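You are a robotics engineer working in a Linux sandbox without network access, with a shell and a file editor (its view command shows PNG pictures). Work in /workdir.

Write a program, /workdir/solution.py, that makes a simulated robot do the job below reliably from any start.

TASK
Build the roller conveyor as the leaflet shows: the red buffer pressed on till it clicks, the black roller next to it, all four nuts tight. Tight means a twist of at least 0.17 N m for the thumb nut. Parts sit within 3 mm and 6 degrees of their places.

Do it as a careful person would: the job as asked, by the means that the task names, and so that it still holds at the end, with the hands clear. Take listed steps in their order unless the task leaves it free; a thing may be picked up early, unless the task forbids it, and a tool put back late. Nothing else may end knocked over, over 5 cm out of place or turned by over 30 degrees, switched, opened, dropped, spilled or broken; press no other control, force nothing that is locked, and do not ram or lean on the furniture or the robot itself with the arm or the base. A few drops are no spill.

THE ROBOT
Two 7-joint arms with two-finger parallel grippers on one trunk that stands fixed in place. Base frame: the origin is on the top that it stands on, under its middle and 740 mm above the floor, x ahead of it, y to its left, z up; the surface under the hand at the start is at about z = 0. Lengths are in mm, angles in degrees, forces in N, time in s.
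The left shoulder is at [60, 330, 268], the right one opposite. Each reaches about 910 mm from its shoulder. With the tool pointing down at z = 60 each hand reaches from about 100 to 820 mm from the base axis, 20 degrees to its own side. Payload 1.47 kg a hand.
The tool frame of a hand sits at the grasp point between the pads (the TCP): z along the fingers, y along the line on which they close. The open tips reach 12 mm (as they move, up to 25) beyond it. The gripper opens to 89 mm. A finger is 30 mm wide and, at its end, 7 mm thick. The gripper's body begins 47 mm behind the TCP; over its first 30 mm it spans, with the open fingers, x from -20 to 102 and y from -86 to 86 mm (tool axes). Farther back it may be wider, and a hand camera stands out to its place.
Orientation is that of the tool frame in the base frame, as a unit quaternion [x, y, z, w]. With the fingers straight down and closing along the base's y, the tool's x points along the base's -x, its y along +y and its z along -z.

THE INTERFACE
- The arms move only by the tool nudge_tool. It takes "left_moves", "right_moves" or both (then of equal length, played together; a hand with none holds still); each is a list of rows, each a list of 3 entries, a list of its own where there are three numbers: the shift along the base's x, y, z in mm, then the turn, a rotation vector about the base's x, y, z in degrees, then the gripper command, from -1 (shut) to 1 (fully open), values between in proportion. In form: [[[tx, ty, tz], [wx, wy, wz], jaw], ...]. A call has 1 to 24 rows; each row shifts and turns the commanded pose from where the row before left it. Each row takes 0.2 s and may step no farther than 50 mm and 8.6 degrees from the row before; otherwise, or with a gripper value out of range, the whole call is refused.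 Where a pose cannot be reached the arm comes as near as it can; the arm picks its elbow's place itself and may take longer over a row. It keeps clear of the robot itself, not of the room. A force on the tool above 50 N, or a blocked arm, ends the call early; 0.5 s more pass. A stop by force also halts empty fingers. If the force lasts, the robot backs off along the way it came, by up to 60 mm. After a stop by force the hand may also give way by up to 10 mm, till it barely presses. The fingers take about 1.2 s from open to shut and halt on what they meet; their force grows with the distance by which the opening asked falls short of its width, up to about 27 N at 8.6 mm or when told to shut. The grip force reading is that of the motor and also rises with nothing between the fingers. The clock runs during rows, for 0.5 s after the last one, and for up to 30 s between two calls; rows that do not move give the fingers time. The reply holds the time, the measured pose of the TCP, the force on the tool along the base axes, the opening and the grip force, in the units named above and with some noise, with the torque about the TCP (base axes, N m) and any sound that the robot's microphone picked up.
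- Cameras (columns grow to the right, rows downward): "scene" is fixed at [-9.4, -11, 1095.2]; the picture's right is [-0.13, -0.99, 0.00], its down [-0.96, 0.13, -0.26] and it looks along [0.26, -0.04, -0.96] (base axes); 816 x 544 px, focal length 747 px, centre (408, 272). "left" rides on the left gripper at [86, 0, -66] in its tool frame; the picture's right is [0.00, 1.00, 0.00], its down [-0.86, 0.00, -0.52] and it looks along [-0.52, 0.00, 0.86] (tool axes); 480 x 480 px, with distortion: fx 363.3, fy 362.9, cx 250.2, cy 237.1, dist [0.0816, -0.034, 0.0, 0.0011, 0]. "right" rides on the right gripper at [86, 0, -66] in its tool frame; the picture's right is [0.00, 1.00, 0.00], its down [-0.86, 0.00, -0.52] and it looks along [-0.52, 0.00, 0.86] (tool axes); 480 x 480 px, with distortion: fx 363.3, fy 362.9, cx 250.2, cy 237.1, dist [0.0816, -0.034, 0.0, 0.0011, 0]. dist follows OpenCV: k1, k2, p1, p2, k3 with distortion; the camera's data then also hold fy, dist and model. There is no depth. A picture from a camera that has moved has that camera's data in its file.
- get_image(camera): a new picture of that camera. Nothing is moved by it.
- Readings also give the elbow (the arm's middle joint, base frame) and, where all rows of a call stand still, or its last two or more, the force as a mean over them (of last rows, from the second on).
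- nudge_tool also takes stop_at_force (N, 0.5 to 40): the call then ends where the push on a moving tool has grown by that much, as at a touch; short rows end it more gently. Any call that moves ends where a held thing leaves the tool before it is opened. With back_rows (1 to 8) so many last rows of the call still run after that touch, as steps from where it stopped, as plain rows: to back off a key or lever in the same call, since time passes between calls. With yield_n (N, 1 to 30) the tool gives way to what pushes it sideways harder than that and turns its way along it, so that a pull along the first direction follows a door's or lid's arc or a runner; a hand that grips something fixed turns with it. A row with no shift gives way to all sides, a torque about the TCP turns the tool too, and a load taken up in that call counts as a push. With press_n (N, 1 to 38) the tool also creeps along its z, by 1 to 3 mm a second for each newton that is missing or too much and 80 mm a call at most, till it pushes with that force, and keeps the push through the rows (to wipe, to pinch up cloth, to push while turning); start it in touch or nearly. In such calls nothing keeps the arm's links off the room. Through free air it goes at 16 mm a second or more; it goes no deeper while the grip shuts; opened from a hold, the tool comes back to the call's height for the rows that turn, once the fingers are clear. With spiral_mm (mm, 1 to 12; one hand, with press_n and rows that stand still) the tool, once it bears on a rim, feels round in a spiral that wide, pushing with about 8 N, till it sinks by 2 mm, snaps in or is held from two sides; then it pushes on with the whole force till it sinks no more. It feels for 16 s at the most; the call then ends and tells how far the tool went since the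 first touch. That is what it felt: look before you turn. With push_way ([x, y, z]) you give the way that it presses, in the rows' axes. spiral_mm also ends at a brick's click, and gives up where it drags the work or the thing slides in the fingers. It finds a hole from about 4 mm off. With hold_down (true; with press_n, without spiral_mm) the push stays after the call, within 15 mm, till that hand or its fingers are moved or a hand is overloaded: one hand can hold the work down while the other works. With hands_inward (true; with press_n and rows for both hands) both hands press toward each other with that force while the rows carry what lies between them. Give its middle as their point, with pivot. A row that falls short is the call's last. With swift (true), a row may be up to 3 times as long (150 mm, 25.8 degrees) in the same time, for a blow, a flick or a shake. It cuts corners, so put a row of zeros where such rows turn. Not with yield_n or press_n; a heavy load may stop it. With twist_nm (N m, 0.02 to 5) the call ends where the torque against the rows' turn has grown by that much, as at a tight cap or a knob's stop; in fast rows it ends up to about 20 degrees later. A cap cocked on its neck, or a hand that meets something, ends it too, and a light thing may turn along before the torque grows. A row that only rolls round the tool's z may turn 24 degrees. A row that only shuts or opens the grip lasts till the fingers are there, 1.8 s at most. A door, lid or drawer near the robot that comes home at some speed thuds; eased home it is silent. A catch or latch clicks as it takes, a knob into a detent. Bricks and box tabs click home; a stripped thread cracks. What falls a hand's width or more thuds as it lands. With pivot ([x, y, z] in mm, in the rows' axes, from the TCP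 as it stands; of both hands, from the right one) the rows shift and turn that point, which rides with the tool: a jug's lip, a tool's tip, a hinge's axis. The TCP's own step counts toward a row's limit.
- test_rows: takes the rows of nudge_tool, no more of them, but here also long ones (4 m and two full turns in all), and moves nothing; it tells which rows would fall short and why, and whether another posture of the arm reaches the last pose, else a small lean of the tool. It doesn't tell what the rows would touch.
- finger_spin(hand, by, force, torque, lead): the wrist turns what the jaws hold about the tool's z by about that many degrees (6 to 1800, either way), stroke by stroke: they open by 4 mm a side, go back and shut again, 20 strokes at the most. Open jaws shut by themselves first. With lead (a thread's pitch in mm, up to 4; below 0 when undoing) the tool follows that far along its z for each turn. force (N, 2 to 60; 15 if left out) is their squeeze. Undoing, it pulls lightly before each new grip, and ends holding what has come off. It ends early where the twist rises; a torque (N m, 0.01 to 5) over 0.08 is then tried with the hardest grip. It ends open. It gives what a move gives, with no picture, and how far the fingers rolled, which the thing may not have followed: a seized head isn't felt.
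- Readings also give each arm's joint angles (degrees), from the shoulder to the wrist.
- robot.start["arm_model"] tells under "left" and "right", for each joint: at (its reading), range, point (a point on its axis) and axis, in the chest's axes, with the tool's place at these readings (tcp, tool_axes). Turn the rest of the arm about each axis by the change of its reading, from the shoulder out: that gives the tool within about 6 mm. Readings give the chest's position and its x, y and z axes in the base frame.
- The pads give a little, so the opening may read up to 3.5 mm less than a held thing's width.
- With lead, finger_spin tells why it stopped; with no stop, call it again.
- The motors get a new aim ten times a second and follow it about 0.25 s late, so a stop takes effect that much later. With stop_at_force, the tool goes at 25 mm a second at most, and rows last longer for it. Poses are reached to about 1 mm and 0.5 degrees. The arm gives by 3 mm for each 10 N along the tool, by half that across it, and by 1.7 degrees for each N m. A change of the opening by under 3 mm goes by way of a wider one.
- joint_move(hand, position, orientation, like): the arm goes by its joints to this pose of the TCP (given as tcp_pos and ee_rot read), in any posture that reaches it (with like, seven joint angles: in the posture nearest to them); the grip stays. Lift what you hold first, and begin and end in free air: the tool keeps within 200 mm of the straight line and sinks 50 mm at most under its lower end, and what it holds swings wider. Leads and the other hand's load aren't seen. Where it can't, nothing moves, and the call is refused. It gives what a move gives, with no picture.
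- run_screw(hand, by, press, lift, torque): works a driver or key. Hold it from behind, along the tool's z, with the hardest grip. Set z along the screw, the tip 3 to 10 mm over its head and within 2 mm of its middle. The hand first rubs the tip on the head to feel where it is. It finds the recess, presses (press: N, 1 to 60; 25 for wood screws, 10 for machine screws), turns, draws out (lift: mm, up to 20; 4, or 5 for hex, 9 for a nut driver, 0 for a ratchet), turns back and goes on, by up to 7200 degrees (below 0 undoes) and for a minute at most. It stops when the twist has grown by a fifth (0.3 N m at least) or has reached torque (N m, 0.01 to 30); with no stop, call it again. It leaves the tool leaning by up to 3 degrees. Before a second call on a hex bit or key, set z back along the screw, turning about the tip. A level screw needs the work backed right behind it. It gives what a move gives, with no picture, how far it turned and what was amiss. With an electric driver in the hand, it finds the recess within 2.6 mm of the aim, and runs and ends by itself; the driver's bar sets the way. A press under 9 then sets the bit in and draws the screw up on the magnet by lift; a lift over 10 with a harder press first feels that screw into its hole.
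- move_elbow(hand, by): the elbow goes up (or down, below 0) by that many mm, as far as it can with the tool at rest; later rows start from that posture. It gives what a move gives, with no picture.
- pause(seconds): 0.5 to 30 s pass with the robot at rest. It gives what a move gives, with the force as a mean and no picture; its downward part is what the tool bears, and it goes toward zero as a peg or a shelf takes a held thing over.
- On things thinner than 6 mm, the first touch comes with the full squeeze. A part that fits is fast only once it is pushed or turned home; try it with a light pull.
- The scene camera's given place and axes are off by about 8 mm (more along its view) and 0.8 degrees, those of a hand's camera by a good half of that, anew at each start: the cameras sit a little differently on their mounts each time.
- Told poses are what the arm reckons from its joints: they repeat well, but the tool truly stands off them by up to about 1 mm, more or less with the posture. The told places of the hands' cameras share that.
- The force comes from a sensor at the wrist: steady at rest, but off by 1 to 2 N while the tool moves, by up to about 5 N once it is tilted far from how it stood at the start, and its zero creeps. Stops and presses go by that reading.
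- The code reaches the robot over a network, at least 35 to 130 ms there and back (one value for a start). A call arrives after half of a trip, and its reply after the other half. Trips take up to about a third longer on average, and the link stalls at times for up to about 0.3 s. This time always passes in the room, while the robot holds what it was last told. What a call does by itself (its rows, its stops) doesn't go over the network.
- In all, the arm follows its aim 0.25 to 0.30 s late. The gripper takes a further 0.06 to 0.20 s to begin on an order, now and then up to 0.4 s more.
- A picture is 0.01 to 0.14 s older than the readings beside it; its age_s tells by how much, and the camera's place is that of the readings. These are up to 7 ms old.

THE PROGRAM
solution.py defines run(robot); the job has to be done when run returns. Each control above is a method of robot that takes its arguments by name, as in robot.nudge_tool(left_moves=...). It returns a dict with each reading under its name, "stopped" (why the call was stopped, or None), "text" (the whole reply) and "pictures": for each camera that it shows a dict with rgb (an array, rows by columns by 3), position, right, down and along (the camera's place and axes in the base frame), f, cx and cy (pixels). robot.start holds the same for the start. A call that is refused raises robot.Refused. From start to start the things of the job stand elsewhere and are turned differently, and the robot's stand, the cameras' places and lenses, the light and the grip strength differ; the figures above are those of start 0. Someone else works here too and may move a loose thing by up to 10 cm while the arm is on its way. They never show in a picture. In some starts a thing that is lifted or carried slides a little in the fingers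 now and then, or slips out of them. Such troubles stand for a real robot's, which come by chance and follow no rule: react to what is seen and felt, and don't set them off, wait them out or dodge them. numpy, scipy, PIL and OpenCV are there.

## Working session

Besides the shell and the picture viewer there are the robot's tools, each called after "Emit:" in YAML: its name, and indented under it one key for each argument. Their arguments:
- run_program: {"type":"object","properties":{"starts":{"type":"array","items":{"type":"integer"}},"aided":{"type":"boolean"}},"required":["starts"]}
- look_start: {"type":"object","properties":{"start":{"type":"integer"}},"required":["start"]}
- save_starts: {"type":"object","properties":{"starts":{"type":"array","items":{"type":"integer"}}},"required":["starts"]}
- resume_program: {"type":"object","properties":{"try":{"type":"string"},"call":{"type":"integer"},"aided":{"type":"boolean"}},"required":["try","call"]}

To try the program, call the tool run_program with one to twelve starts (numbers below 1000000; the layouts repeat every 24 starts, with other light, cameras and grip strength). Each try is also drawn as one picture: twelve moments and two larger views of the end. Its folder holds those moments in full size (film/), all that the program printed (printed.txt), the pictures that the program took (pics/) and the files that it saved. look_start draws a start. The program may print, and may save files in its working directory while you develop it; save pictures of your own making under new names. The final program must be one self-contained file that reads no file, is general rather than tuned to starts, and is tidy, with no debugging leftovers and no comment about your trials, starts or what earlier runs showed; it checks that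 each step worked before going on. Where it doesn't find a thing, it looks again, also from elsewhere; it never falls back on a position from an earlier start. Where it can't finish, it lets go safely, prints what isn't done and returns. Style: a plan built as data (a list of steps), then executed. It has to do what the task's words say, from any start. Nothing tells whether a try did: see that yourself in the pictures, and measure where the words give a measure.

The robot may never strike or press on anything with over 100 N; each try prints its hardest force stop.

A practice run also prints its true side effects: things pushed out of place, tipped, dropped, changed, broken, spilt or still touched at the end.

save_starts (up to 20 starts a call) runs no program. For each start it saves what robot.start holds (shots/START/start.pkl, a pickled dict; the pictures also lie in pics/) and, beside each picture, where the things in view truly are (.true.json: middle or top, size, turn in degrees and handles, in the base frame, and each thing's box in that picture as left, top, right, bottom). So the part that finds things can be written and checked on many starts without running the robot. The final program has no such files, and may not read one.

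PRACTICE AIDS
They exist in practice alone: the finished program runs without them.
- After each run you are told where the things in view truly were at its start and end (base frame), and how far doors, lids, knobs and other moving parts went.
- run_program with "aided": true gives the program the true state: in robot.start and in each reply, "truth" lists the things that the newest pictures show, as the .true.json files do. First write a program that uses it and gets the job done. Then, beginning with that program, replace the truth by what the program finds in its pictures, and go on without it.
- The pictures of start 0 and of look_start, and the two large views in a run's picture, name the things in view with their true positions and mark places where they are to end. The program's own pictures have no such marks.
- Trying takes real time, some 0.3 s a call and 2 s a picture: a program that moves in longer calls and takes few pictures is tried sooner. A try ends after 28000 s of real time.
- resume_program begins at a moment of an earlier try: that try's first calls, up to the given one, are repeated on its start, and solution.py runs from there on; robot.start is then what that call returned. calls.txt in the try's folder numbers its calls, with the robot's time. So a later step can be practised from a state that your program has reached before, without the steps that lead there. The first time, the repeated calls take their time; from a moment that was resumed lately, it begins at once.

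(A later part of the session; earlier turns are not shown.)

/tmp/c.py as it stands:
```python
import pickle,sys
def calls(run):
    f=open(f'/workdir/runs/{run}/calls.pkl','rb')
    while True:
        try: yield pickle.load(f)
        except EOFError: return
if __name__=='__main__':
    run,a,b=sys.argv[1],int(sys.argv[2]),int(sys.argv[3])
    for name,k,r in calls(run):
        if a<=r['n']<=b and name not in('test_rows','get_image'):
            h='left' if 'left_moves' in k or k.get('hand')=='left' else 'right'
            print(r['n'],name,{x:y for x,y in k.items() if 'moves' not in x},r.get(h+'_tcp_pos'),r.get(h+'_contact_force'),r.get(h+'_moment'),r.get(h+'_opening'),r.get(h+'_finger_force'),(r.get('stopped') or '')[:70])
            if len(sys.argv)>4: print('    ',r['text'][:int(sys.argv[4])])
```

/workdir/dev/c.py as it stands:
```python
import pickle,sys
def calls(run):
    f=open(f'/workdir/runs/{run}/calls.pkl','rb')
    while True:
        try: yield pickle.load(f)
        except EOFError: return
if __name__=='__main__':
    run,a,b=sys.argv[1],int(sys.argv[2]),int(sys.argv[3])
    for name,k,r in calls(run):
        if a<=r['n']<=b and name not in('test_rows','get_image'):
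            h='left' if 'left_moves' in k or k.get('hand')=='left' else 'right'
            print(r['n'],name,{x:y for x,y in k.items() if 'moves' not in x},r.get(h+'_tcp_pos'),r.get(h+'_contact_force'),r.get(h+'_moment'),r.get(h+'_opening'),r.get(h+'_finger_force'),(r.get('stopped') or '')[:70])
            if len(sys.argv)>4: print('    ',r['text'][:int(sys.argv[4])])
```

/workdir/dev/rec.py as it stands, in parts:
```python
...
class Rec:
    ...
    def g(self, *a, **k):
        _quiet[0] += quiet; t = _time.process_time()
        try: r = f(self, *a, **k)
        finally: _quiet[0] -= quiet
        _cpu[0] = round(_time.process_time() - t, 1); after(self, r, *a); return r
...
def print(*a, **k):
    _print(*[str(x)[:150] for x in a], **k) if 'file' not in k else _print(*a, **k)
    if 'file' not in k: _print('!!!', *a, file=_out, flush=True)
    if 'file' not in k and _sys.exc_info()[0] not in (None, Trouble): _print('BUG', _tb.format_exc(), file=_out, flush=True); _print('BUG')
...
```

```bash
cd /workdir; ls runs/025_start4 runs/025_start4/film | head -50; tail -30 runs/025_start4/out.txt | cut -c1-220
```

```text
runs/025_start4:
calls.pkl
calls.txt
film
film.png
looks.pkl
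out.txt
pics
printed.txt
recover1.pkl
recover10.pkl
recover11.pkl
recover12.pkl
recover2.pkl
recover3.pkl
recover4.pkl
recover5.pkl
recover6.pkl
recover7.pkl
recover8.pkl
recover9.pkl
solution.py
state0.pkl
state1.pkl
state10.pkl
state11.pkl
state12.pkl
state13.pkl
state14.pkl
state15.pkl
state16.pkl
state17.pkl
state18.pkl
state19.pkl
state2.pkl
state20.pkl
state21.pkl
state22.pkl
state23.pkl
state28.pkl
state29.pkl
state3.pkl
state30.pkl
state31.pkl
state4.pkl
state5.pkl
state6.pkl
state7.pkl
state8.pkl
state9.pkl
    test_rows right hand would fall short: row 1, 2 (row 1: the arm would meet the robot's body; short by 145.0 mm and 0.0 d
    test_rows right hand would fall short: row 2, 3 (row 2: the arm would meet the robot's body; short by 107.0 mm and 43.0 
    test_rows right hand would fall short: row 2 (row 2: the arm would meet the robot's body; short by 41.0 mm and 14.0 degr
    JOINT_MOVE right [38.7, -78.6, -46.6, 134.2, -49.4, 109.9, -24.9]
    test_rows left hand would fall short: row 1, 2 (row 1: joint 2, 4 at its end (1 is at the shoulder); short by 159.0 mm a
    test_rows left hand would fall short: row 1 (row 1: joint 2, 4 at its end (1 is at the shoulder); short by 98.0 mm and 4
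   seek leaflet [229, 230, 231, 232, 233, 234] [[507.8, 34.2, 0.0, -89.6]] missing 0
   seek peg board [229, 230, 231, 232, 233, 234] [[317.8, 314.4, 0.0, 19.0]] missing 0 []
   seek roller cradle [229, 230, 231, 232, 233, 234] [[251.5, -272.7, 0.0, 97.2]] missing 0 []
   seek side rail [229, 230, 231, 232, 233, 234] [] missing 0
   seek guide bar [229, 230, 231, 232, 233, 234] [] missing 0
   IDENT thumb nut [235, 236, 237] [ 263.   10.   86. -176.] -> 0.03 [259, -10, 65, -160] q 1 tilt 3.1 14
    test_rows right hand would fall short: row 1 (row 1: joint 2, 4 at its end (1 is at the shoulder); short by 468.0 mm and
   seek leaflet [238, 239, 240, 241, 242, 243] [[507.8, 34.2, 0.0, -89.6]] missing 0
   seek peg board [238, 239, 240, 241, 242, 243] [[317.8, 314.4, 0.0, 19.0]] missing 0 []
   seek roller cradle [238, 239, 240, 241, 242, 243] [[251.5, -272.7, 0.0, 97.2]] missing 0 []
   seek side rail [238, 239, 240, 241, 242, 243] [] missing 0
   seek guide bar [238, 239, 240, 241, 242, 243] [] missing 0
   surveyed12 call 1074
!!! thumb nut 4 of 4 in its place: no thumb nut is to be seen
== 28 hand empty  call 1074 clock 2670.4 wall 6400
== 29 peg board back in its place  call 1074 clock 2670.4 wall 6400
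   grasp 6 ('left', 'peg board', array([293.18, 305.95,  33.  , 109.05]), 'tilt', 0.0, 0.0) 0.1
   v244 refit peg board [317.13 315.01   0.   109.02] d [-0.6  0.6] [0.58 0.95 0.93]
   hold [293.8  307.1   32.9  108.96] 56.7
   v245 refit peg board [269.47 314.93   0.   109.05] d [2.  0.2] [0.98 0.97 1.  ]
== 30 roller cradle back in its place  call 1085 clock 2721.6 wall 6439
== 31 hands clear  call 1085 clock 2721.6 wall 6439
!!! Not done: thumb nut 4 of 4 in its place
END clock 2724.8 wall 6442
```

View /workdir/runs/025_start4/film.png

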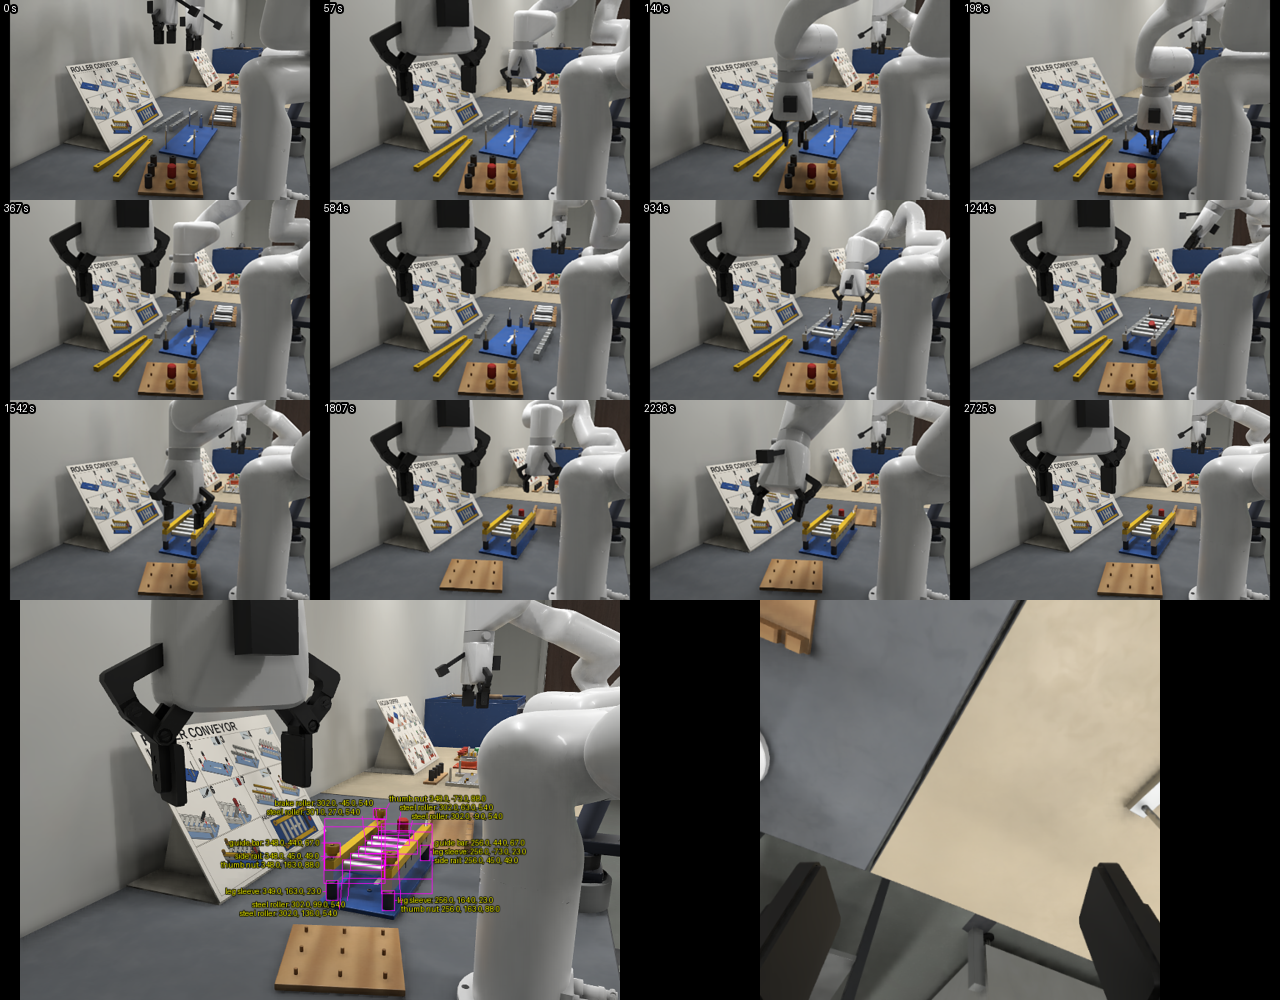

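```bash
cd /workdir; grep -n "recover8\|surveyed8\|DROP\|drop" runs/025_start4/out.txt | tail -8; grep -n "seek leaflet\|IDENT" runs/025_start4/out.txt | sed -n '/15[0-9]/,$p' | head -14 | cut -c1-150; cat dev/sh.py
```

```text
313:   recover8 call 755
334:   surveyed8 call 817
314:   seek leaflet [154, 155, 156] [[507.8, 34.2, 0.0, -89.6]] missing 0
319:   IDENT thumb nut [157, 158, 159] [258. -78.  64.   0.] -> 0.06 [258, -76, 66, 180] q 1 tilt 21.5 18
323:   seek leaflet [160, 161, 162, 163, 164, 165] [[507.8, 34.2, 0.0, -89.6]] missing 0
329:   seek leaflet [166, 167, 168, 169, 170, 171] [[507.8, 34.2, 0.0, -89.6]] missing 0
337:   seek leaflet [172, 173, 174] [[507.8, 34.2, 0.0, -89.6]] missing 0
345:   seek leaflet [175, 176, 177, 178, 179, 180] [[507.8, 34.2, 0.0, -89.6]] missing 0
351:   seek leaflet [181, 182, 183, 184, 185, 186] [[507.8, 34.2, 0.0, -89.6]] missing 0
359:   seek leaflet [187, 188, 189] [[507.8, 34.2, 0.0, -89.6]] missing 0
364:   IDENT thumb nut [190, 191, 192] [ 508. -133.   28.    0.] -> 0.08 [522, -83, 16, 0] q 1 tilt 7.6 19
371:   seek leaflet [193, 194, 195, 196, 197, 198] [[507.8, 34.2, 0.0, -89.6]] missing 0
377:   seek leaflet [199, 200, 201, 202, 203, 204] [[507.8, 34.2, 0.0, -89.6]] missing 0
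385:   seek leaflet [205, 206, 207] [[507.8, 34.2, 0.0, -89.6]] missing 0
390:   IDENT thumb nut [208, 209, 210] [ 510. -120.   28.   -0.] -> 0.08 [513, -114, 19, -180] q 1 tilt 5.2 18
394:   seek leaflet [211, 212, 213, 214, 215, 216] [[507.8, 34.2, 0.0, -89.6]] missing 0
# usage: sh.py run v1 v2 ... [-s scale] [-c cols]  (draws recorded fits)
from dv import *
import sys
a=sys.argv[1:];opt={'-s':0.7,'-c':3}
for k in opt:
    if k in a:i=a.index(k);opt[k]=float(a[i+1]);del a[i:i+2]
K={k.name:k for k in (*KIT,PLATE,LEAFLET)};ims=[];lab=[];run=None
for x in a:
    if 'start' in x:run=x;D=stream(f'/workdir/runs/{run}/views.pkl');L=stream(f'/workdir/runs/{run}/looks.pkl');continue
    d=D[int(x)];v=View(d['pic'],d['tcp'],d['opening'],d['mount'])
    ims.append(overlay(v,[(l['pose'],K[l['kind']].outline) for l in L if l['view']==int(x)],opt['-s'],None,100));lab.append(run.split('start')[1]+':'+x)
grid(ims,int(opt['-c']),'a',1,lab)
```

```bash
cd /workdir/dev; python3 sh.py 025_start4 155 168 169 161 162 163 -s 0.9 -c 3; sed -n 305,314p ../runs/025_start4/out.txt | cut -c1-200
```

```text
   v151 refit thumb nut [256.24 162.85  88.    29.95] d [ 0.1 -0.1] [0.62 0.75 1.  ]
== 23 thumb nut 4 of 4 in its place  call 745 clock 1736.8 wall 4301
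   grasp 1 ('left', 'thumb nut', array([251.63, 346.45,  36.5 , 109.04]), 'tilt', 0.0, 0.0) 0.2
   v152 refit thumb nut [250.91 346.98  17.   105.62] d [-0.7  0.5] [0.63 0.61 1.  ]
   hold [250.9 346.8  36.7 105.6] 23.9
   INJECT thumb nut 6 11 [253.4  136.9  149.8  105.21]
   v153 refit thumb nut [255.39 -77.87  88.   104.99] d [-0.7 -4.8] [0.16 0.59 1.  ]
!!! thumb nut 4 of 4 in its place: the thumb nut has fallen
   recover8 call 755
   seek leaflet [154, 155, 156] [[507.8, 34.2, 0.0, -89.6]] missing 0
```

View /workdir/view/a.png

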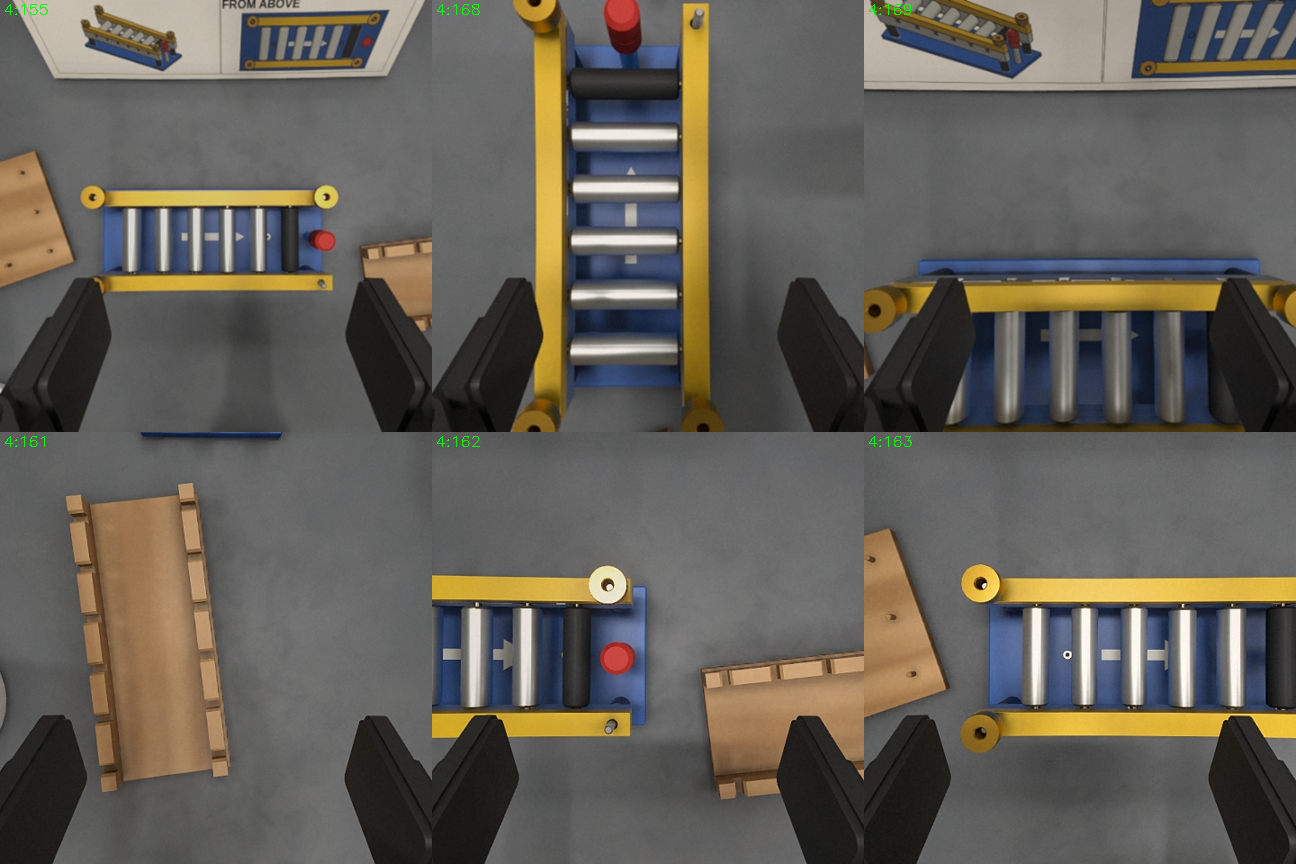

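```bash
cd /workdir/dev; python3 sh.py 025_start4 154 156 160 164 165 166 167 170 171 157 158 159 -s 0.7 -c 4; cat ../runs/025_start4/printed.txt | tail -15 | cut -c1-200; python3 c.py 025_start4 750 756 | cut -c1-260
```

```text
side rail 1 of 2 in its place: the side rail has fallen
side rail 1 of 2 in its place: the side rail doesn't go into its place
steel roller 3 of 5 in its place: the steel roller has fallen
steel roller 5 of 5 in its place: the steel roller has fallen
red buffer 1 of 1 in its place: the red buffer has fallen
thumb nut 2 of 4 in its place: the thumb nut has fallen
thumb nut 3 of 4 in its place: the thumb nut has fallen
thumb nut 4 of 4 in its place: the thumb nut has fallen
thumb nut 4 of 4 in its place: no thumb nut is to be seen
thumb nut 4 of 4 in its place: no thumb nut is to be seen
thumb nut 4 of 4 in its place: no thumb nut is to be seen
thumb nut 4 of 4 in its place: no thumb nut is to be seen
thumb nut 4 of 4 in its place: no thumb nut is to be seen
Not done: thumb nut 4 of 4 in its place
750 nudge_tool {} [250.9, 346.8, 36.7] [0.3, -0.5, 1.2] [0.03, 0.0, 0.0] 23.9 22.7 
751 nudge_tool {'stop_at_force': 10} [250.6, 346.3, 56.5] [0.0, -0.3, 0.2] [0.03, -0.01, 0.0] 23.9 23.5 
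752 nudge_tool {} [253.4, 136.9, 149.8] [0.0, -0.1, 0.5] [0.0, 0.02, 0.0] 38.0 0.1 
753 nudge_tool {} [253.4, 136.9, 149.8] [-0.1, -0.3, 0.5] [0.03, -0.02, -0.01] 0.0 18.7 
754 nudge_tool {} [255.8, -73.4, 164.0] [0.2, -0.2, 0.7] [0.0, 0.04, -0.01] 0.0 18.8 
756 nudge_tool {} [250.4, 560.3, 279.6] [0.1, -0.5, 0.7] [0.06, 0.03, 0.0] 0.0 18.5 
```

View /workdir/view/a.png

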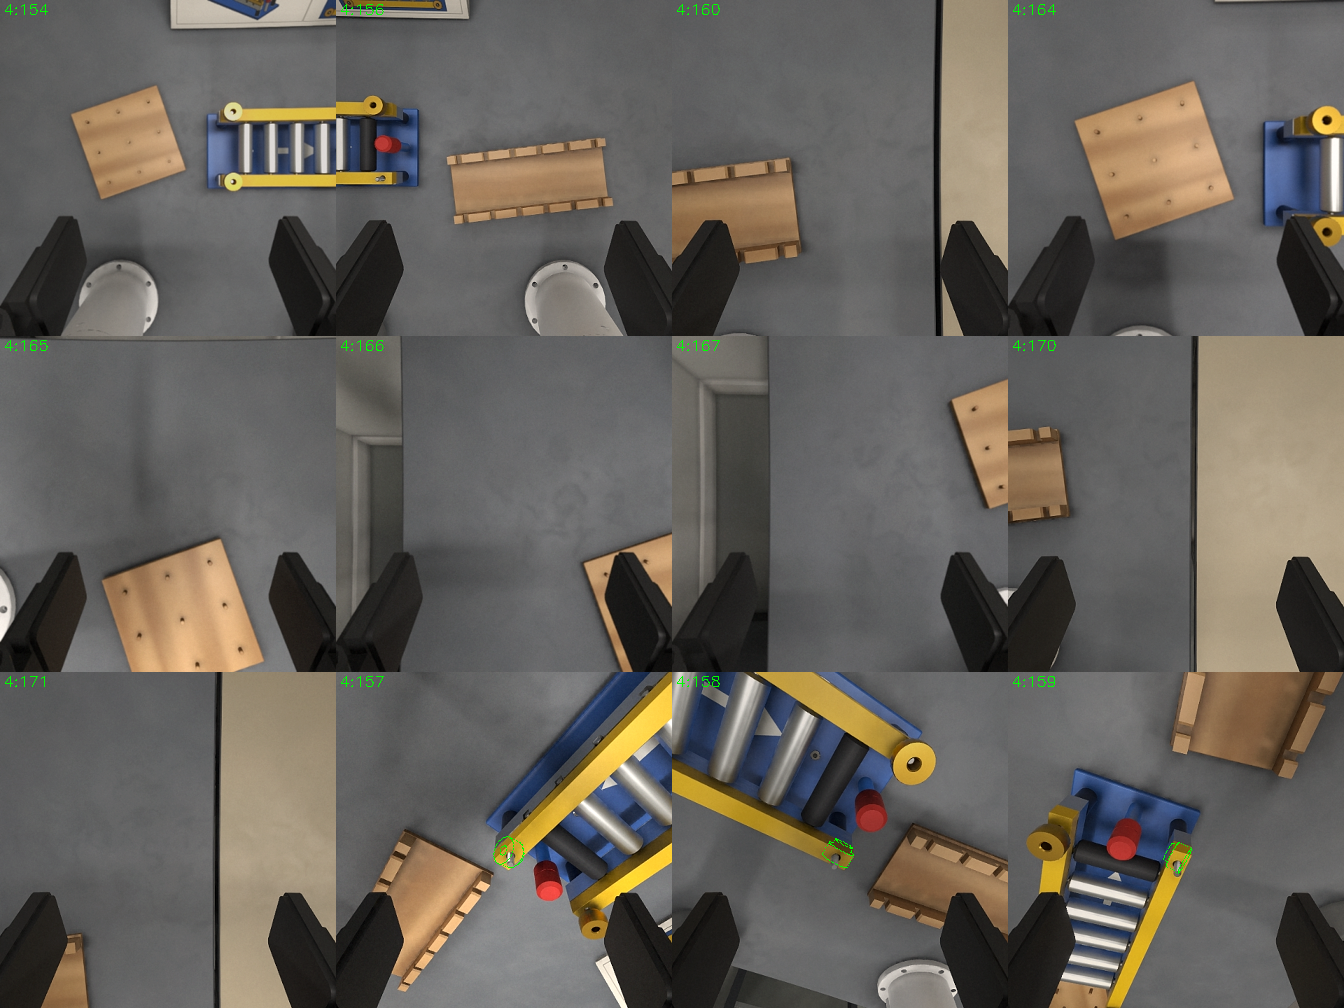

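```bash
cd /workdir; ls runs/025_start4/film; ls runs/025_start4/pics | wc -l; ls runs/025_start4/pics | grep -v "left\|right" | head; grep -n "thud" runs/025_start4/calls.txt | tail -3 | cut -c1-200; sed -n 753,758p runs/025_start4/calls.txt | cut -c1-300
```

```text
00_0s.png
01_57s.png
02_140s.png
03_198s.png
04_367s.png
05_584s.png
06_934s.png
07_1244s.png
08_1542s.png
09_1807s.png
10_2236s.png
11_2725s.png
498
000_scene.json
000_scene.png
753 1752.5 s nudge_tool
754 1754.8 s nudge_tool
755 1755.0 s get_image
756 1759.4 s nudge_tool
757 1759.6 s test_rows
758 1762.4 s nudge_tool
```

View /workdir/start0/pics/000_scene.png

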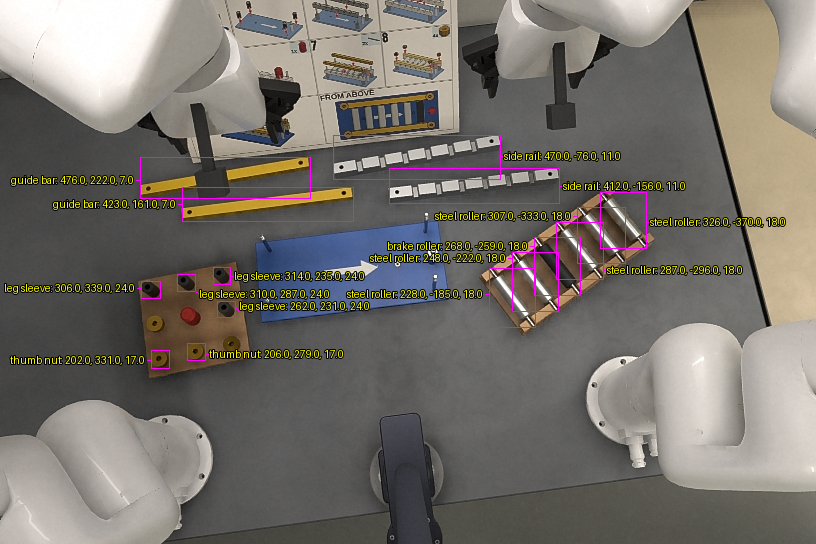

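View /workdir/runs/025_start4/film/09_1807s.png

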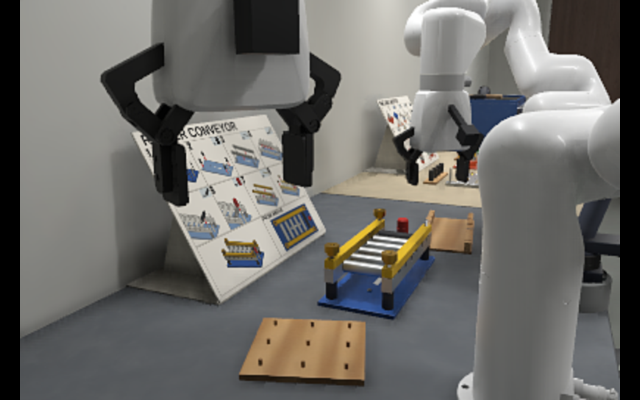

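```bash
cd /workdir; grep -n "== 16\|== 17" runs/025_start1/out.txt; awk '/== 16/,/== 17/' runs/025_start1/out.txt | grep -v test_rows | cut -c1-170 | head -70; cat dev/rec.py | head -120
```

```text
232:== 16 red buffer 1 of 1 in its place  call 599 clock 1479.3 wall 2985
289:== 17 red buffer pressed till it clicks  call 740 clock 1722.6 wall 3474
== 16 red buffer 1 of 1 in its place  call 599 clock 1479.3 wall 2985
   grasp 1 ('left', 'red buffer', array([279.49, 313.19,  42.  , 114.63]), 'tilt', 0.0, 0.0) 0.4
   v129 refit red buffer [280.32 314.25  25.   115.43] d [0.8 1.1] [0.69 0.99 1.  ]
   hold [280.7  314.4   42.2  115.42] 22.0
   v130 held [-0.04  0.   17.2 ] -> [-0.27  0.15 17.2 ] [-0.    0.39  0.  ] [0.63 0.98 0.99] 22.0 
   lower False off [ 0.53  0.1  12.  ] 0.31 goal [301.57 -77.3   83.2  104.97]
   v131 held [-0.27  0.15 17.2 ] -> [-0.27  0.12 17.2 ] [0.   0.03 0.  ] [0.6  0.98 1.  ] 22.0 
   lower False off [ 0.36 -0.58 12.5 ] -0.17 goal [301.54 -77.32  83.2  104.97]
   v132 held [-0.27  0.12 17.2 ] -> [-0.28  0.15 17.2 ] [0.   0.01 0.  ] [0.6  0.97 0.99] 22.0 
   lower False off [ 0.65 -0.15 12.  ] -0.02 goal [301.35 -76.45  83.2  104.97]
   v133 held [-0.28  0.15 17.2 ] -> [-0.29  0.15 17.2 ] [-0.   -0.03  0.  ] [0.56 0.98 0.99] 22.0 
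   lower False off [ 0.5  -0.01 12.7 ] -0.02 goal [301.8  -78.19  83.2  104.97]
   v134 held [-0.29  0.15 17.2 ] -> [-0.26  0.13 17.2 ] [0.   0.07 0.  ] [0.62 0.99 1.  ] 22.0 
   lower False off [ 0.12 -0.37 12.9 ] -0.02 goal [300.78 -77.53  83.2  104.97]
   v135 held [-0.26  0.13 17.2 ] -> [-0.28  0.14 17.2 ] [ 0.   -0.01  0.  ] [0.59 0.94 1.  ] 22.0 
   lower False off [ 0.36  0.03 11.4 ] 0.14 goal [302.34 -77.13  83.2  104.97]
   v136 held [-0.28  0.14 17.2 ] -> [-0.26  0.15 17.2 ] [0.   0.02 0.  ] [0.59 0.97 0.99] 22.0 
   lower False off [ 0.43 -0.18 12.  ] 0.16 goal [301.57 -77.32  83.2  105.37]
   v137 held [-0.26  0.15 17.2 ] -> [-0.27  0.15 17.2 ] [-0.   -0.02  0.  ] [0.6  0.96 0.99] 22.0 
   lower False off [ 0.62 -0.08 12.  ] -0.28 goal [301.58 -77.32  83.2  104.57]
   v138 held [-0.27  0.15 17.2 ] -> [-0.27  0.15 17.2 ] [ 0.   -0.01  0.  ] [0.59 0.97 0.99] 22.0 
   lower False off [ 0.99 -0.12 12.2 ] -0.02 goal [301.11 -75.58  83.2  104.97]
   v139 held [-0.27  0.15 17.2 ] -> [-0.28  0.16 17.2 ] [ 0.   -0.04  0.  ] [0.6  0.96 0.99] 22.0 
   lower False off [-0.45 -0.35 13.1 ] -0.02 goal [302.05 -79.05  83.2  104.97]
   v140 held [-0.28  0.16 17.2 ] -> [-0.26  0.15 17.2 ] [-0.  0.  0.] [0.6  0.96 1.  ] 22.0 
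   lower False off [ 0.36 -0.11 13.1 ] 0.23 goal [300.34 -76.59  83.2  104.97]
   v141 held [-0.26  0.15 17.2 ] -> [-0.28  0.16 17.2 ] [ 0.   -0.06  0.  ] [0.57 0.96 0.99] 22.0 
   lower False off [ 0.1  0.  12.1] -0.27 goal [302.8  -78.    83.2  104.97]
   v142 held [-0.28  0.16 17.2 ] -> [-0.25  0.16 17.2 ] [0.   0.04 0.  ] [0.54 0.97 0.99] 22.0 
   lower False off [ 0.72 -0.44 10.6 ] -0.02 goal [302.28 -76.06  83.2  104.97]
   v143 held [-0.25  0.16 17.2 ] -> [-0.28  0.15 17.2 ] [ 0.   -0.01  0.  ] [0.56 0.97 0.99] 22.0 
   lower False off [ 0.04 -0.17 13.  ] -0.02 goal [300.86 -78.53  83.2  104.97]
!!! red buffer 1 of 1 in its place: the red buffer doesn't go into its place
   recover8 call 691
   SET DOWN 0 [ 410. -100.   16.  120.] tool [ 410.6  -101.     84.3   120.16] [ 173.8  -60.9 -103.5  101.5  -62.4   73.1   27.6] 0.8
   seek leaflet [144, 145, 146] [[501.6, 44.9, 0.0, -89.9]] missing 0
   seek peg board [144, 145, 146] [[279.7, 313.7, 0.0, 24.6]] missing 0 [('thu', 254, 245), ('thu', 232, 292), ('thu', 211, 339), ('thu', 258, 361)]
   seek roller cradle [144, 145, 146] [[285.1, -282.5, 0.0, 68.6]] missing 0 []
   seek side rail [144, 145, 146] [] missing 0
   seek guide bar [144, 145, 146] [[467.8, 215.5, 7.0, 89.6], [416.6, 231.6, 7.0, 94.0]] missing 0
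   IDENT red buffer [147, 148, 149] [ 408. -100.   16.    0.] -> 0.79 [409, -101, 16, 0] q 0 tilt 0.0 22
   surveyed8 call 725
   grasp 1 ('right', 'red buffer', array([ 409.18, -101.2 ,   33.  ,  -74.99]), 'tilt', 0.0, 0.0) 0.4
   v150 refit red buffer [ 409.22 -100.9    16.    -74.99] d [0.  0.3] [0.78 0.95 1.  ]
   hold [ 409.4  -100.7    33.7   -75.05] 21.1
   v151 held [-0.17  0.   17.7 ] -> [-0.33  0.21 17.7 ] [-0.   -0.46  0.  ] [0.49 0.89 0.97] 21.1 
    HEARD snap
   lower True off [-0.17 -0.01  0.1 ] 0.07 goal [302.37 -76.89  83.7  -74.96]
   v152 refit red buffer [302.56 -77.07  66.   -74.96] d [-0.1 -0.1] [0.8  0.92 1.  ]
== 17 red buffer pressed till it clicks  call 740 clock 1722.6 wall 3474


# ---- dev recorder ----
import sys as _sys, pickle as _pk, time as _time, os as _os, traceback as _tb, random as _random
np.set_printoptions(suppress=True, precision=2, linewidth=200)
_out = open('out.txt', 'w')
_cfg = eval(open('/workdir/dev/config.txt').read())
def P(*a): print(*a, file=_out, flush=True)
def xyz(T): return np.r_[T[:3, 3], yaw_of(T)].round(2)
def tilt(T): return round(math.degrees(math.acos(min(1, abs(T[2, :3]).max()))), 1)
class Rec:
    def __init__(s, robot, n=0):
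        s._r = robot; s.start = robot.start; s.Refused = robot.Refused; s.n = n; s.f = open('calls.pkl', 'wb'); s.clock = 0
    def __getattr__(s, name):
        def call(**k):
            t = _time.time(); r = getattr(s._r, name)(**k); s.n += 1; s.clock = r.get('clock', s.clock)
            _pk.dump((name, k, dict({a: b for a, b in r.items() if a != 'pictures'}, wall=_time.time()-t, n=s.n)), s.f); s.f.flush()
            if name == 'test_rows' and 'fall short' in r['text']: P('    test_rows', r['text'][:110])
            if name == 'joint_move': P('    JOINT_MOVE', k['hand'], r[k['hand'] + '_joint angles'])
            if name == 'finger_spin': P('    spin', r.get('fingers rolled'), r.get('strokes'), r[k['hand'] + '_tcp_pos'], r[k['hand'] + '_contact_force'], s.clock)
            if r.get('heard'): P('    HEARD', r['heard'])
            if r.get('stopped') and name != 'test_rows' and 'as much as was asked' not in r['stopped']:
                P('    STOP', s.n, r['stopped'][:100], *[r[a + '_tcp_pos'] for a in ('left', 'right') if a + '_moves' in k])
            return r
        return call
_vf = open('views.pkl', 'wb')
_nv = [0]
_View = View.__init__
def _view(self, pic, tcp, opening, mount):
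    _View(self, pic, tcp, opening, mount); self.number = _nv[0]; _nv[0] += 1
    _pk.dump(dict(pic=pic, tcp=tcp, opening=opening, mount=mount, call=_B[0].robot.n), _vf); _vf.flush()
View.__init__ = _view
_KINDS = {k.name: k for k in (*KIT, PLATE, LEAFLET, FEET)}
def _plain(b):
    T = lambda L: [(t.kind.name, t.pose, t.stray) for t in L]
    return dict(n=b.robot.n, arms=[{k: v for k, v in vars(a).items() if k not in ('robot', 'sounds')} for a in (b.left, b.right)], arm=b.arm.side, sounds=list(b.sounds), failed=list(b.failed),
                fixed=T(b.bench.fixed), loose=T(b.bench.loose), lost=T(b.bench.lost), slid={k.name: v.copy() for k, v in b.slid.items()},
                load=b.load and (b.load.kind.name, b.load.held, b.load.width, b.load.quarters))
def _restore(b, d):
    b.robot.n = d['n']; b.sounds += d['sounds']
    for a, s in zip((b.left, b.right), d['arms']): vars(a).update(s)
    b.arm = getattr(b, d['arm'])
    for key in ('fixed', 'loose', 'lost'): setattr(b.bench, key, [Thing(_KINDS[k], p, s) for k, p, s in d[key]])
    if not b.bench.all_of(FEET): b.bench.fixed.insert(0, Thing(FEET, np.eye(4)))
    b.failed = d.get('failed', [])
    b.slid = {_KINDS[k]: v for k, v in d['slid'].items()}
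    b.load = d['load'] and Load(_KINDS[d['load'][0]], *d['load'][1:])
_lf = open('looks.pkl', 'wb')
def _note(what, view, kind, guess, pose, s=()):
    _pk.dump(dict(what=what, view=view.number, kind=kind.name, guess=guess, pose=pose, s=tuple(s)), _lf); _lf.flush()
_quiet = [0]
_refit = refit
def refit(views, kind, guesses, *a):
    s = _refit(views, kind, guesses, *a); guess = guesses[len(guesses) // 2]
    if not _quiet[0]:
        P(f'   v{views[0].number} refit {kind.name}', xyz(s.pose), 'd', (s.pose - guess)[:2, 3].round(1), np.round(s[1:], 2)); _note('refit', views[0], kind, guess, s.pose, s[1:])
    return s
_in_hand = in_hand
def in_hand(view, load):
    _quiet[0] += 1; s = _in_hand(view, load); _quiet[0] -= 1; h = inverse(view.tool) @ s.pose
    P(f'   v{view.number} held', load.held[:3, 3], '->', h[:3, 3], turn_between(load.held, h), np.round(s[1:], 2), view.opening, 'SLID' * bool(np.abs(h - load.held).max() > 2)); _note('held', view, load.kind, view.tool @ load.held, s.pose, s[1:])
    return s
def _wrap(cls, name, after, quiet=False):
    f = getattr(cls, name)
    def g(self, *a, **k):
        _quiet[0] += quiet; t = _time.process_time()
        try: r = f(self, *a, **k)
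        finally: _quiet[0] -= quiet
        _cpu[0] = round(_time.process_time() - t, 1); after(self, r, *a); return r
    setattr(cls, name, g)
_cpu = [0]
def _seek(s, r, v, k):
    P('   seek', k.name, [w.number for w in v], [xyz(t.pose).round(1).tolist() for t in s.all_of(k) if t in s.loose or k not in KIT], 'missing', s.missing(k),
      *[[(t.kind.name[:3], *t.pose[:2, 3].round().astype(int).tolist()) for t in s.contents(h)] for h in s.all_of(k) if k in POCKETS])
_wrap(Bench, 'seek', _seek, True)
_ident = Bench.identify
def _identify(s, views, kind, trace):
    _quiet[0] += 1; t0 = _time.process_time(); sc, p = _ident(s, views, kind, trace); _quiet[0] -= 1
    P('   IDENT', kind.name, [v.number for v in views], xyz(trace).round(), '->', round(float(sc), 2), xyz(p).round().astype(int).tolist(), 'q', Thing(kind, p).quarters, 'tilt', tilt(p), round(_time.process_time() - t0))
    for v in views: _note('ident', v, kind, trace, p)
    return sc, p
Bench.identify = _identify
_traces = Bench.traces
def _traces2(s, views, kind):
    it = _traces(s, views, kind)
    while True:
        _quiet[0] += 1; p = next(it, None); _quiet[0] -= 1
        if p is None: return
        yield p
Bench.traces = _traces2
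_wrap(Bench, 'hindrance', lambda s, r, t, *a: P('   HINDRANCE of', t.kind.name, r and (r.kind.name, xyz(r.pose).round(), r in s.fixed)))
_wrap(Builder, 'choose_grasp', lambda s, r, t, g, *a: P('   grasp', len(g), r and (s.arm.side, r[0].kind.name, xyz(r[1].on(r[0].pose)), 'tilt', tilt(r[1].on(r[0].pose)), round(float(r[1].cost), 1)), _cpu[0]))
_wrap(Builder, 'take_hold', lambda s, r, t, g: P('   hold', xyz(s.arm.pose), s.arm.opening))
_wrap(Builder, 'lower', lambda s, r, g, d: P('   lower', r, 'off', (s.arm.pose - g)[:3, 3], turn_between(g, s.arm.pose)[2].round(2), 'goal', xyz(g)))
_wrap(Builder, 'way_out', lambda s, r, *a: P('   way out', r, _cpu[0]))
_wrap(Builder, 'set_down', lambda s, r, q: P('   SET DOWN', q, xyz(s.bench.loose[-1].pose), 'tool', xyz(s.arm.pose), s.arm.joints, _cpu[0]))
_wrap(Builder, 'pass_over', lambda s, r: P('   PASSED', s.arm.side, s.arm.opening))
_recover, _nrec = Builder.recover, [0]
def _rec(b):
    _nrec[0] += 1; _pk.dump(_plain(b), open(f'recover{_nrec[0]}.pkl', 'wb')); P(f'   recover{_nrec[0]} call {b.robot.n}'); _recover(b)
    _pk.dump(_plain(b), open(f'surveyed{_nrec[0]}.pkl', 'wb')); P(f'   surveyed{_nrec[0]} call {b.robot.n}')
Builder.recover = _rec
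_print = print
def print(*a, **k):
    _print(*[str(x)[:150] for x in a], **k) if 'file' not in k else _print(*a, **k)
    if 'file' not in k: _print('!!!', *a, file=_out, flush=True)
    if 'file' not in k and _sys.exc_info()[0] not in (None, Trouble): _print('BUG', _tb.format_exc(), file=_out, flush=True); _print('BUG')
_T0 = _time.time()
_PLAN, _run, _init, _B = BUILDING + TIDYING, run, Builder.__init__, [None]
_step = [-1]
def _logged(i, step):
    def skill(builder, *a):
        if _step[0] != i:
            _step[0] = i
            if not _os.path.exists(f'state{i}.pkl'): _pk.dump(_plain(builder), open(f'state{i}.pkl', 'wb'))
            P(f'== {i} {step.name}  call {builder.robot.n} clock {builder.robot.clock} wall {_time.time() - _T0:.0f}')
        if _cfg.pop('recover', 0): builder.recover()
        if i < _cfg.get('first', 0) and (not step.test or step.test(builder, *a)): return
        return step.skill(builder, *a)
    return step._replace(skill=skill)
```

```bash
cd /workdir; for r in runs/02[0345]_start* runs/018_start* runs/019_start*; do [ -f $r/out.txt ] || continue; echo -n "$(basename $r): "; awk '/^== .* red buffer 1|^== .*red buffer$/{f=1;next} /^== /{f=0} f&&/grasp/{gsub(/[(\x27,]/,"",$3); printf "%s ",substr($3,1,1)} f&&/lower/{printf "%s",substr($2,1,1); if($2=="True"){s=$0; sub(/.*goal/,"",s); printf "%s",s}} END{print ""}' $r/out.txt; done; echo; for r in runs/02[0345]_start*; do awk '/^== /{n=$3" "$4} /lower False/{c[n]++} /lower True/{t[n]++} END{for(k in t) if (c[k]) printf "%s %d/%d; ",k,c[k],t[k]; print ""}' $r/out.txt; done
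```

```text
020_start12: l T [302.46 -76.71  83.7  105.16]
020_start14: l T [302.52 -76.13  83.5   90.03]
020_start15: l FFT [301.96 -76.56  83.   104.99]
020_start16: 
020_start19: l FT [301.98 -76.68  82.8   90.08]
020_start9: l FT [301.93 -76.86  82.9  104.97]
023_start0: 
023_start16: 
023_start17: N l l FT [302.45 -77.06  83.3  105.07]
023_start22: l FFT [302.29 -75.48  82.9  105.09]
023_start3: l FT [302.2  -77.13  82.9  105.1 ]
023_start5: l FT [301.83 -77.2   83.9  105.04]
024_start0: l l l FFT [302.3  -75.38  82.7   90.13]
024_start10: l r FFFFFFFFFFFFFFr FFT [ 301.05  -78.99   82.91 -104.84]
024_start16: l N l l FT [301.72 -77.17  83.1  105.04]
024_start21: l r r FFT [ 301.93  -77.24   82.89 -104.97]
024_start23: l r r FFT [ 301.43  -77.46   83.4  -104.92]
024_start7: N l l l FT [302.71 -77.69  83.   104.98]
025_start1: l FFFFFFFFFFFFFFr T [302.37 -76.89  83.7  -74.96]
025_start11: N l l N l l l FFT [302.04 -77.04  83.2  105.01]
025_start2: l l FFFFFFFFFFFFT [302.21 -76.01  83.4   74.95]
025_start4: l N l l FFT [302.18 -76.92  83.2   90.  ]
025_start6: l N l l l l FFT [301.27 -76.39  83.1  104.91]
025_start8: l N r r r T [ 301.46  -77.6    82.8  -105.01]
018_start26: 
018_start31: 
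018_start34: 
018_start37: 
018_start42: 
018_start44: 
019_start1: 
019_start11: 
019_start2: 
019_start4: 
019_start6: 
019_start8: 



red buffer 2/1; side rail 1/2; 

red buffer 1/1; 
red buffer 1/1; thumb nut 6/4; 


red buffer 1/1; 
red buffer 2/1; thumb nut 3/4; 
red buffer 1/1; 
red buffer 1/1; 
red buffer 2/1; thumb nut 2/4; 
red buffer 16/1; leg sleeve 1/4; 
red buffer 1/1; steel roller 2/5; 
red buffer 2/1; 
red buffer 2/1; thumb nut 1/4; 
red buffer 1/1; steel roller 4/5; 
red buffer 14/1; thumb nut 16/4; leg sleeve 1/4; guide bar 1/2; 
red buffer 2/1; thumb nut 3/4; 
red buffer 12/1; thumb nut 4/4; 
red buffer 2/1; thumb nut 1/3; side rail 14/2; leg sleeve 1/4; 
red buffer 2/1; thumb nut 3/4; side rail 1/2; 
thumb nut 4/4; 
```

```bash
cd /workdir; cat > dev/t9.py <<'EOF'
import re,glob,numpy as np,sys
num=lambda s:[float(x) for x in s.replace('[',' ').replace(']',' ').split()]
for kind in ('red buffer','thumb nut'):
    print(kind)
    for f in sorted(glob.glob(f'/workdir/runs/0{sys.argv[1]}*_start*/out.txt')):
        step='';series=[];arm=''
        def flush():
            if len(series)>1 or (series and kind=='red buffer'):
                g0=np.array(series[0][2]);a=np.radians(g0[3]);R=np.array([[np.cos(a),np.sin(a)],[-np.sin(a),np.cos(a)]])
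                s=' '.join('%s(%.1f,%.1f|%.0f)'%(ok[0],*(R@(np.array(g[:2])+o[:2]-g0[:2])),o[2]) for ok,o,g in (series if len(series)<5 else series[:2]+series[-1:]))
                print('  ',f.split('/')[-2][:3],f.split('/')[-2][9:].ljust(2),arm,len(series),np.round(g0[[0,1,3]]).astype(int),s)
            series.clear()
        for l in open(f):
            if l.startswith('=='): flush();step=l
            if kind not in step: continue
            m=re.match(r"\s+grasp \d+ \('(\w)",l)
            if m: flush();arm=m.group(1)
            m=re.match(r'\s+lower (\w+) off \[(.*?)\].*goal \[(.*?)\]',l)
            if m: series.append((m.group(1),num(m.group(2)),num(m.group(3))))
        flush()
EOF
python3 dev/t9.py 2
```

```text
red buffer
   020 12 l 1 [302 -77 105] T(0.1,0.3|0)
   020 14 l 1 [303 -76  90] T(-0.2,0.1|0)
   020 15 l 3 [302 -77 105] F(-0.5,0.1|10) F(-0.3,-0.1|10) T(0.3,0.6|0)
   020 19 l 2 [302 -77  90] F(-0.1,-0.2|11) T(-0.3,0.2|0)
   020 9  l 2 [302 -77 105] F(-0.0,-0.5|11) T(0.3,-0.2|0)
   023 17 l 2 [302 -77 105] F(-0.4,-0.4|10) T(0.4,0.1|-0)
   023 22 l 3 [303 -76 105] F(-0.5,-0.3|11) F(-0.4,0.2|11) T(0.3,-0.1|0)
   023 3  l 2 [302 -77 105] F(-0.3,-0.1|10) T(-0.0,0.1|0)
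   023 5  l 2 [302 -77 105] F(-0.8,-0.2|10) T(0.0,-0.1|0)
   024 0  l 3 [302 -76  90] F(-0.4,0.0|11) F(0.3,-0.3|10) T(1.0,0.1|-0)
   024 10 r 14 [302 -79 -90] F(-1.0,0.4|2) F(-0.4,-0.0|10) F(-0.0,1.1|13)
   024 10 r 3 [ 301  -78 -105] F(0.2,-0.0|10) F(-0.1,0.3|10) T(0.4,-0.1|-0)
   024 16 l 2 [302 -77 105] F(-0.3,-0.0|10) T(0.1,-0.4|0)
   024 21 r 3 [ 302  -76 -105] F(-0.1,-0.2|10) F(-0.1,0.2|10) T(0.9,-0.1|0)
   024 23 r 3 [ 302  -77 -105] F(-0.4,0.3|10) F(-0.0,-0.1|10) T(0.3,0.2|0)
   024 7  l 2 [303 -78 105] F(-0.2,-0.0|10) T(0.2,-0.0|0)
   025 1  l 14 [302 -77 105] F(-0.0,-0.5|12) F(-0.7,-0.2|12) F(-1.2,1.0|13)
   025 1  r 1 [302 -77 -75] T(-0.0,-0.2|0)
   025 11 l 3 [302 -78 105] F(0.3,-0.0|10) F(-0.3,-0.4|10) T(0.6,-0.2|0)
   025 2  l 13 [301 -77  75] F(-0.1,-0.9|11) F(-0.0,-0.7|11) T(0.6,-1.3|1)
   025 4  l 3 [302 -78  90] F(0.2,0.2|10) F(-0.3,-0.1|11) T(0.4,0.1|0)
   025 6  l 3 [302 -77 105] F(-0.0,-0.2|10) F(-0.0,-0.3|11) T(0.3,-0.5|0)
   025 8  r 1 [ 301  -78 -105] T(-0.1,0.3|0)
thumb nut
   020 9  l 3 [348 164 120] F(-0.4,-0.1|4) F(0.1,0.1|4) T(0.8,0.2|-0)
   020 9  l 3 [256 163 120] F(0.2,-0.0|4) F(-0.1,0.1|5) T(1.0,0.1|-0)
   020 9  l 3 [256 -73 120] F(-0.1,-0.3|4) F(-0.2,0.0|4) T(0.9,0.2|-0)
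   023 22 l 3 [349 -73 120] F(-0.0,-0.1|4) F(-0.4,0.0|5) T(0.5,-0.2|-0)
   023 22 l 2 [256 -72 120] F(-0.1,0.1|4) T(0.2,0.0|-0)
   024 0  l 3 [256 -73 105] F(-0.1,0.3|5) F(0.3,0.1|5) T(1.0,-0.1|-0)
   024 23 l 2 [257 163 120] F(-0.4,0.1|5) T(0.0,0.6|-0)
   025 1  l 9 [348 162 105] F(0.2,-0.3|5) F(0.2,-0.4|5) T(1.9,-0.7|-1)
   025 1  l 3 [347 -73  30] F(0.7,-0.4|6) F(0.4,-0.4|6) T(2.1,-0.4|1)
   025 1  l 2 [255 163 -90] F(0.2,0.1|4) T(-0.3,0.7|1)
   025 1  l 6 [255 -73 120] F(0.1,-0.7|5) F(-0.1,-0.4|6) T(-0.1,-1.3|0)
   025 11 l 2 [348 -74 105] F(-0.2,-0.1|4) T(0.2,0.0|-0)
   025 11 l 2 [256 163 105] F(-0.0,-0.3|4) T(0.7,0.0|-0)
   025 11 l 2 [256 -74 105] F(-0.1,-0.5|4) T(0.6,0.0|-0)
   025 2  l 3 [347 163 105] F(0.1,-0.1|5) F(-0.4,-0.3|5) T(0.7,-0.5|1)
   025 2  l 3 [347 -73 105] F(-0.3,0.0|5) F(-0.0,-0.5|5) T(0.9,-1.0|0)
   025 4  l 2 [348 163 120] F(-0.2,-0.3|5) T(0.4,0.2|-0)
   025 6  l 2 [348 163 105] F(-0.5,-0.7|5) T(0.4,-0.1|-0)
   025 6  l 3 [256 163 105] F(-0.3,-0.2|4) F(-0.3,-0.1|5) T(0.7,-0.3|-0)
   025 8  l 3 [348 -73 120] F(-0.3,-0.1|5) F(-0.3,0.1|5) T(0.6,-0.1|-0)
   025 8  l 3 [256 -73 105] F(0.3,0.2|4) F(-0.1,-0.3|5) T(0.6,-0.2|-0)
```

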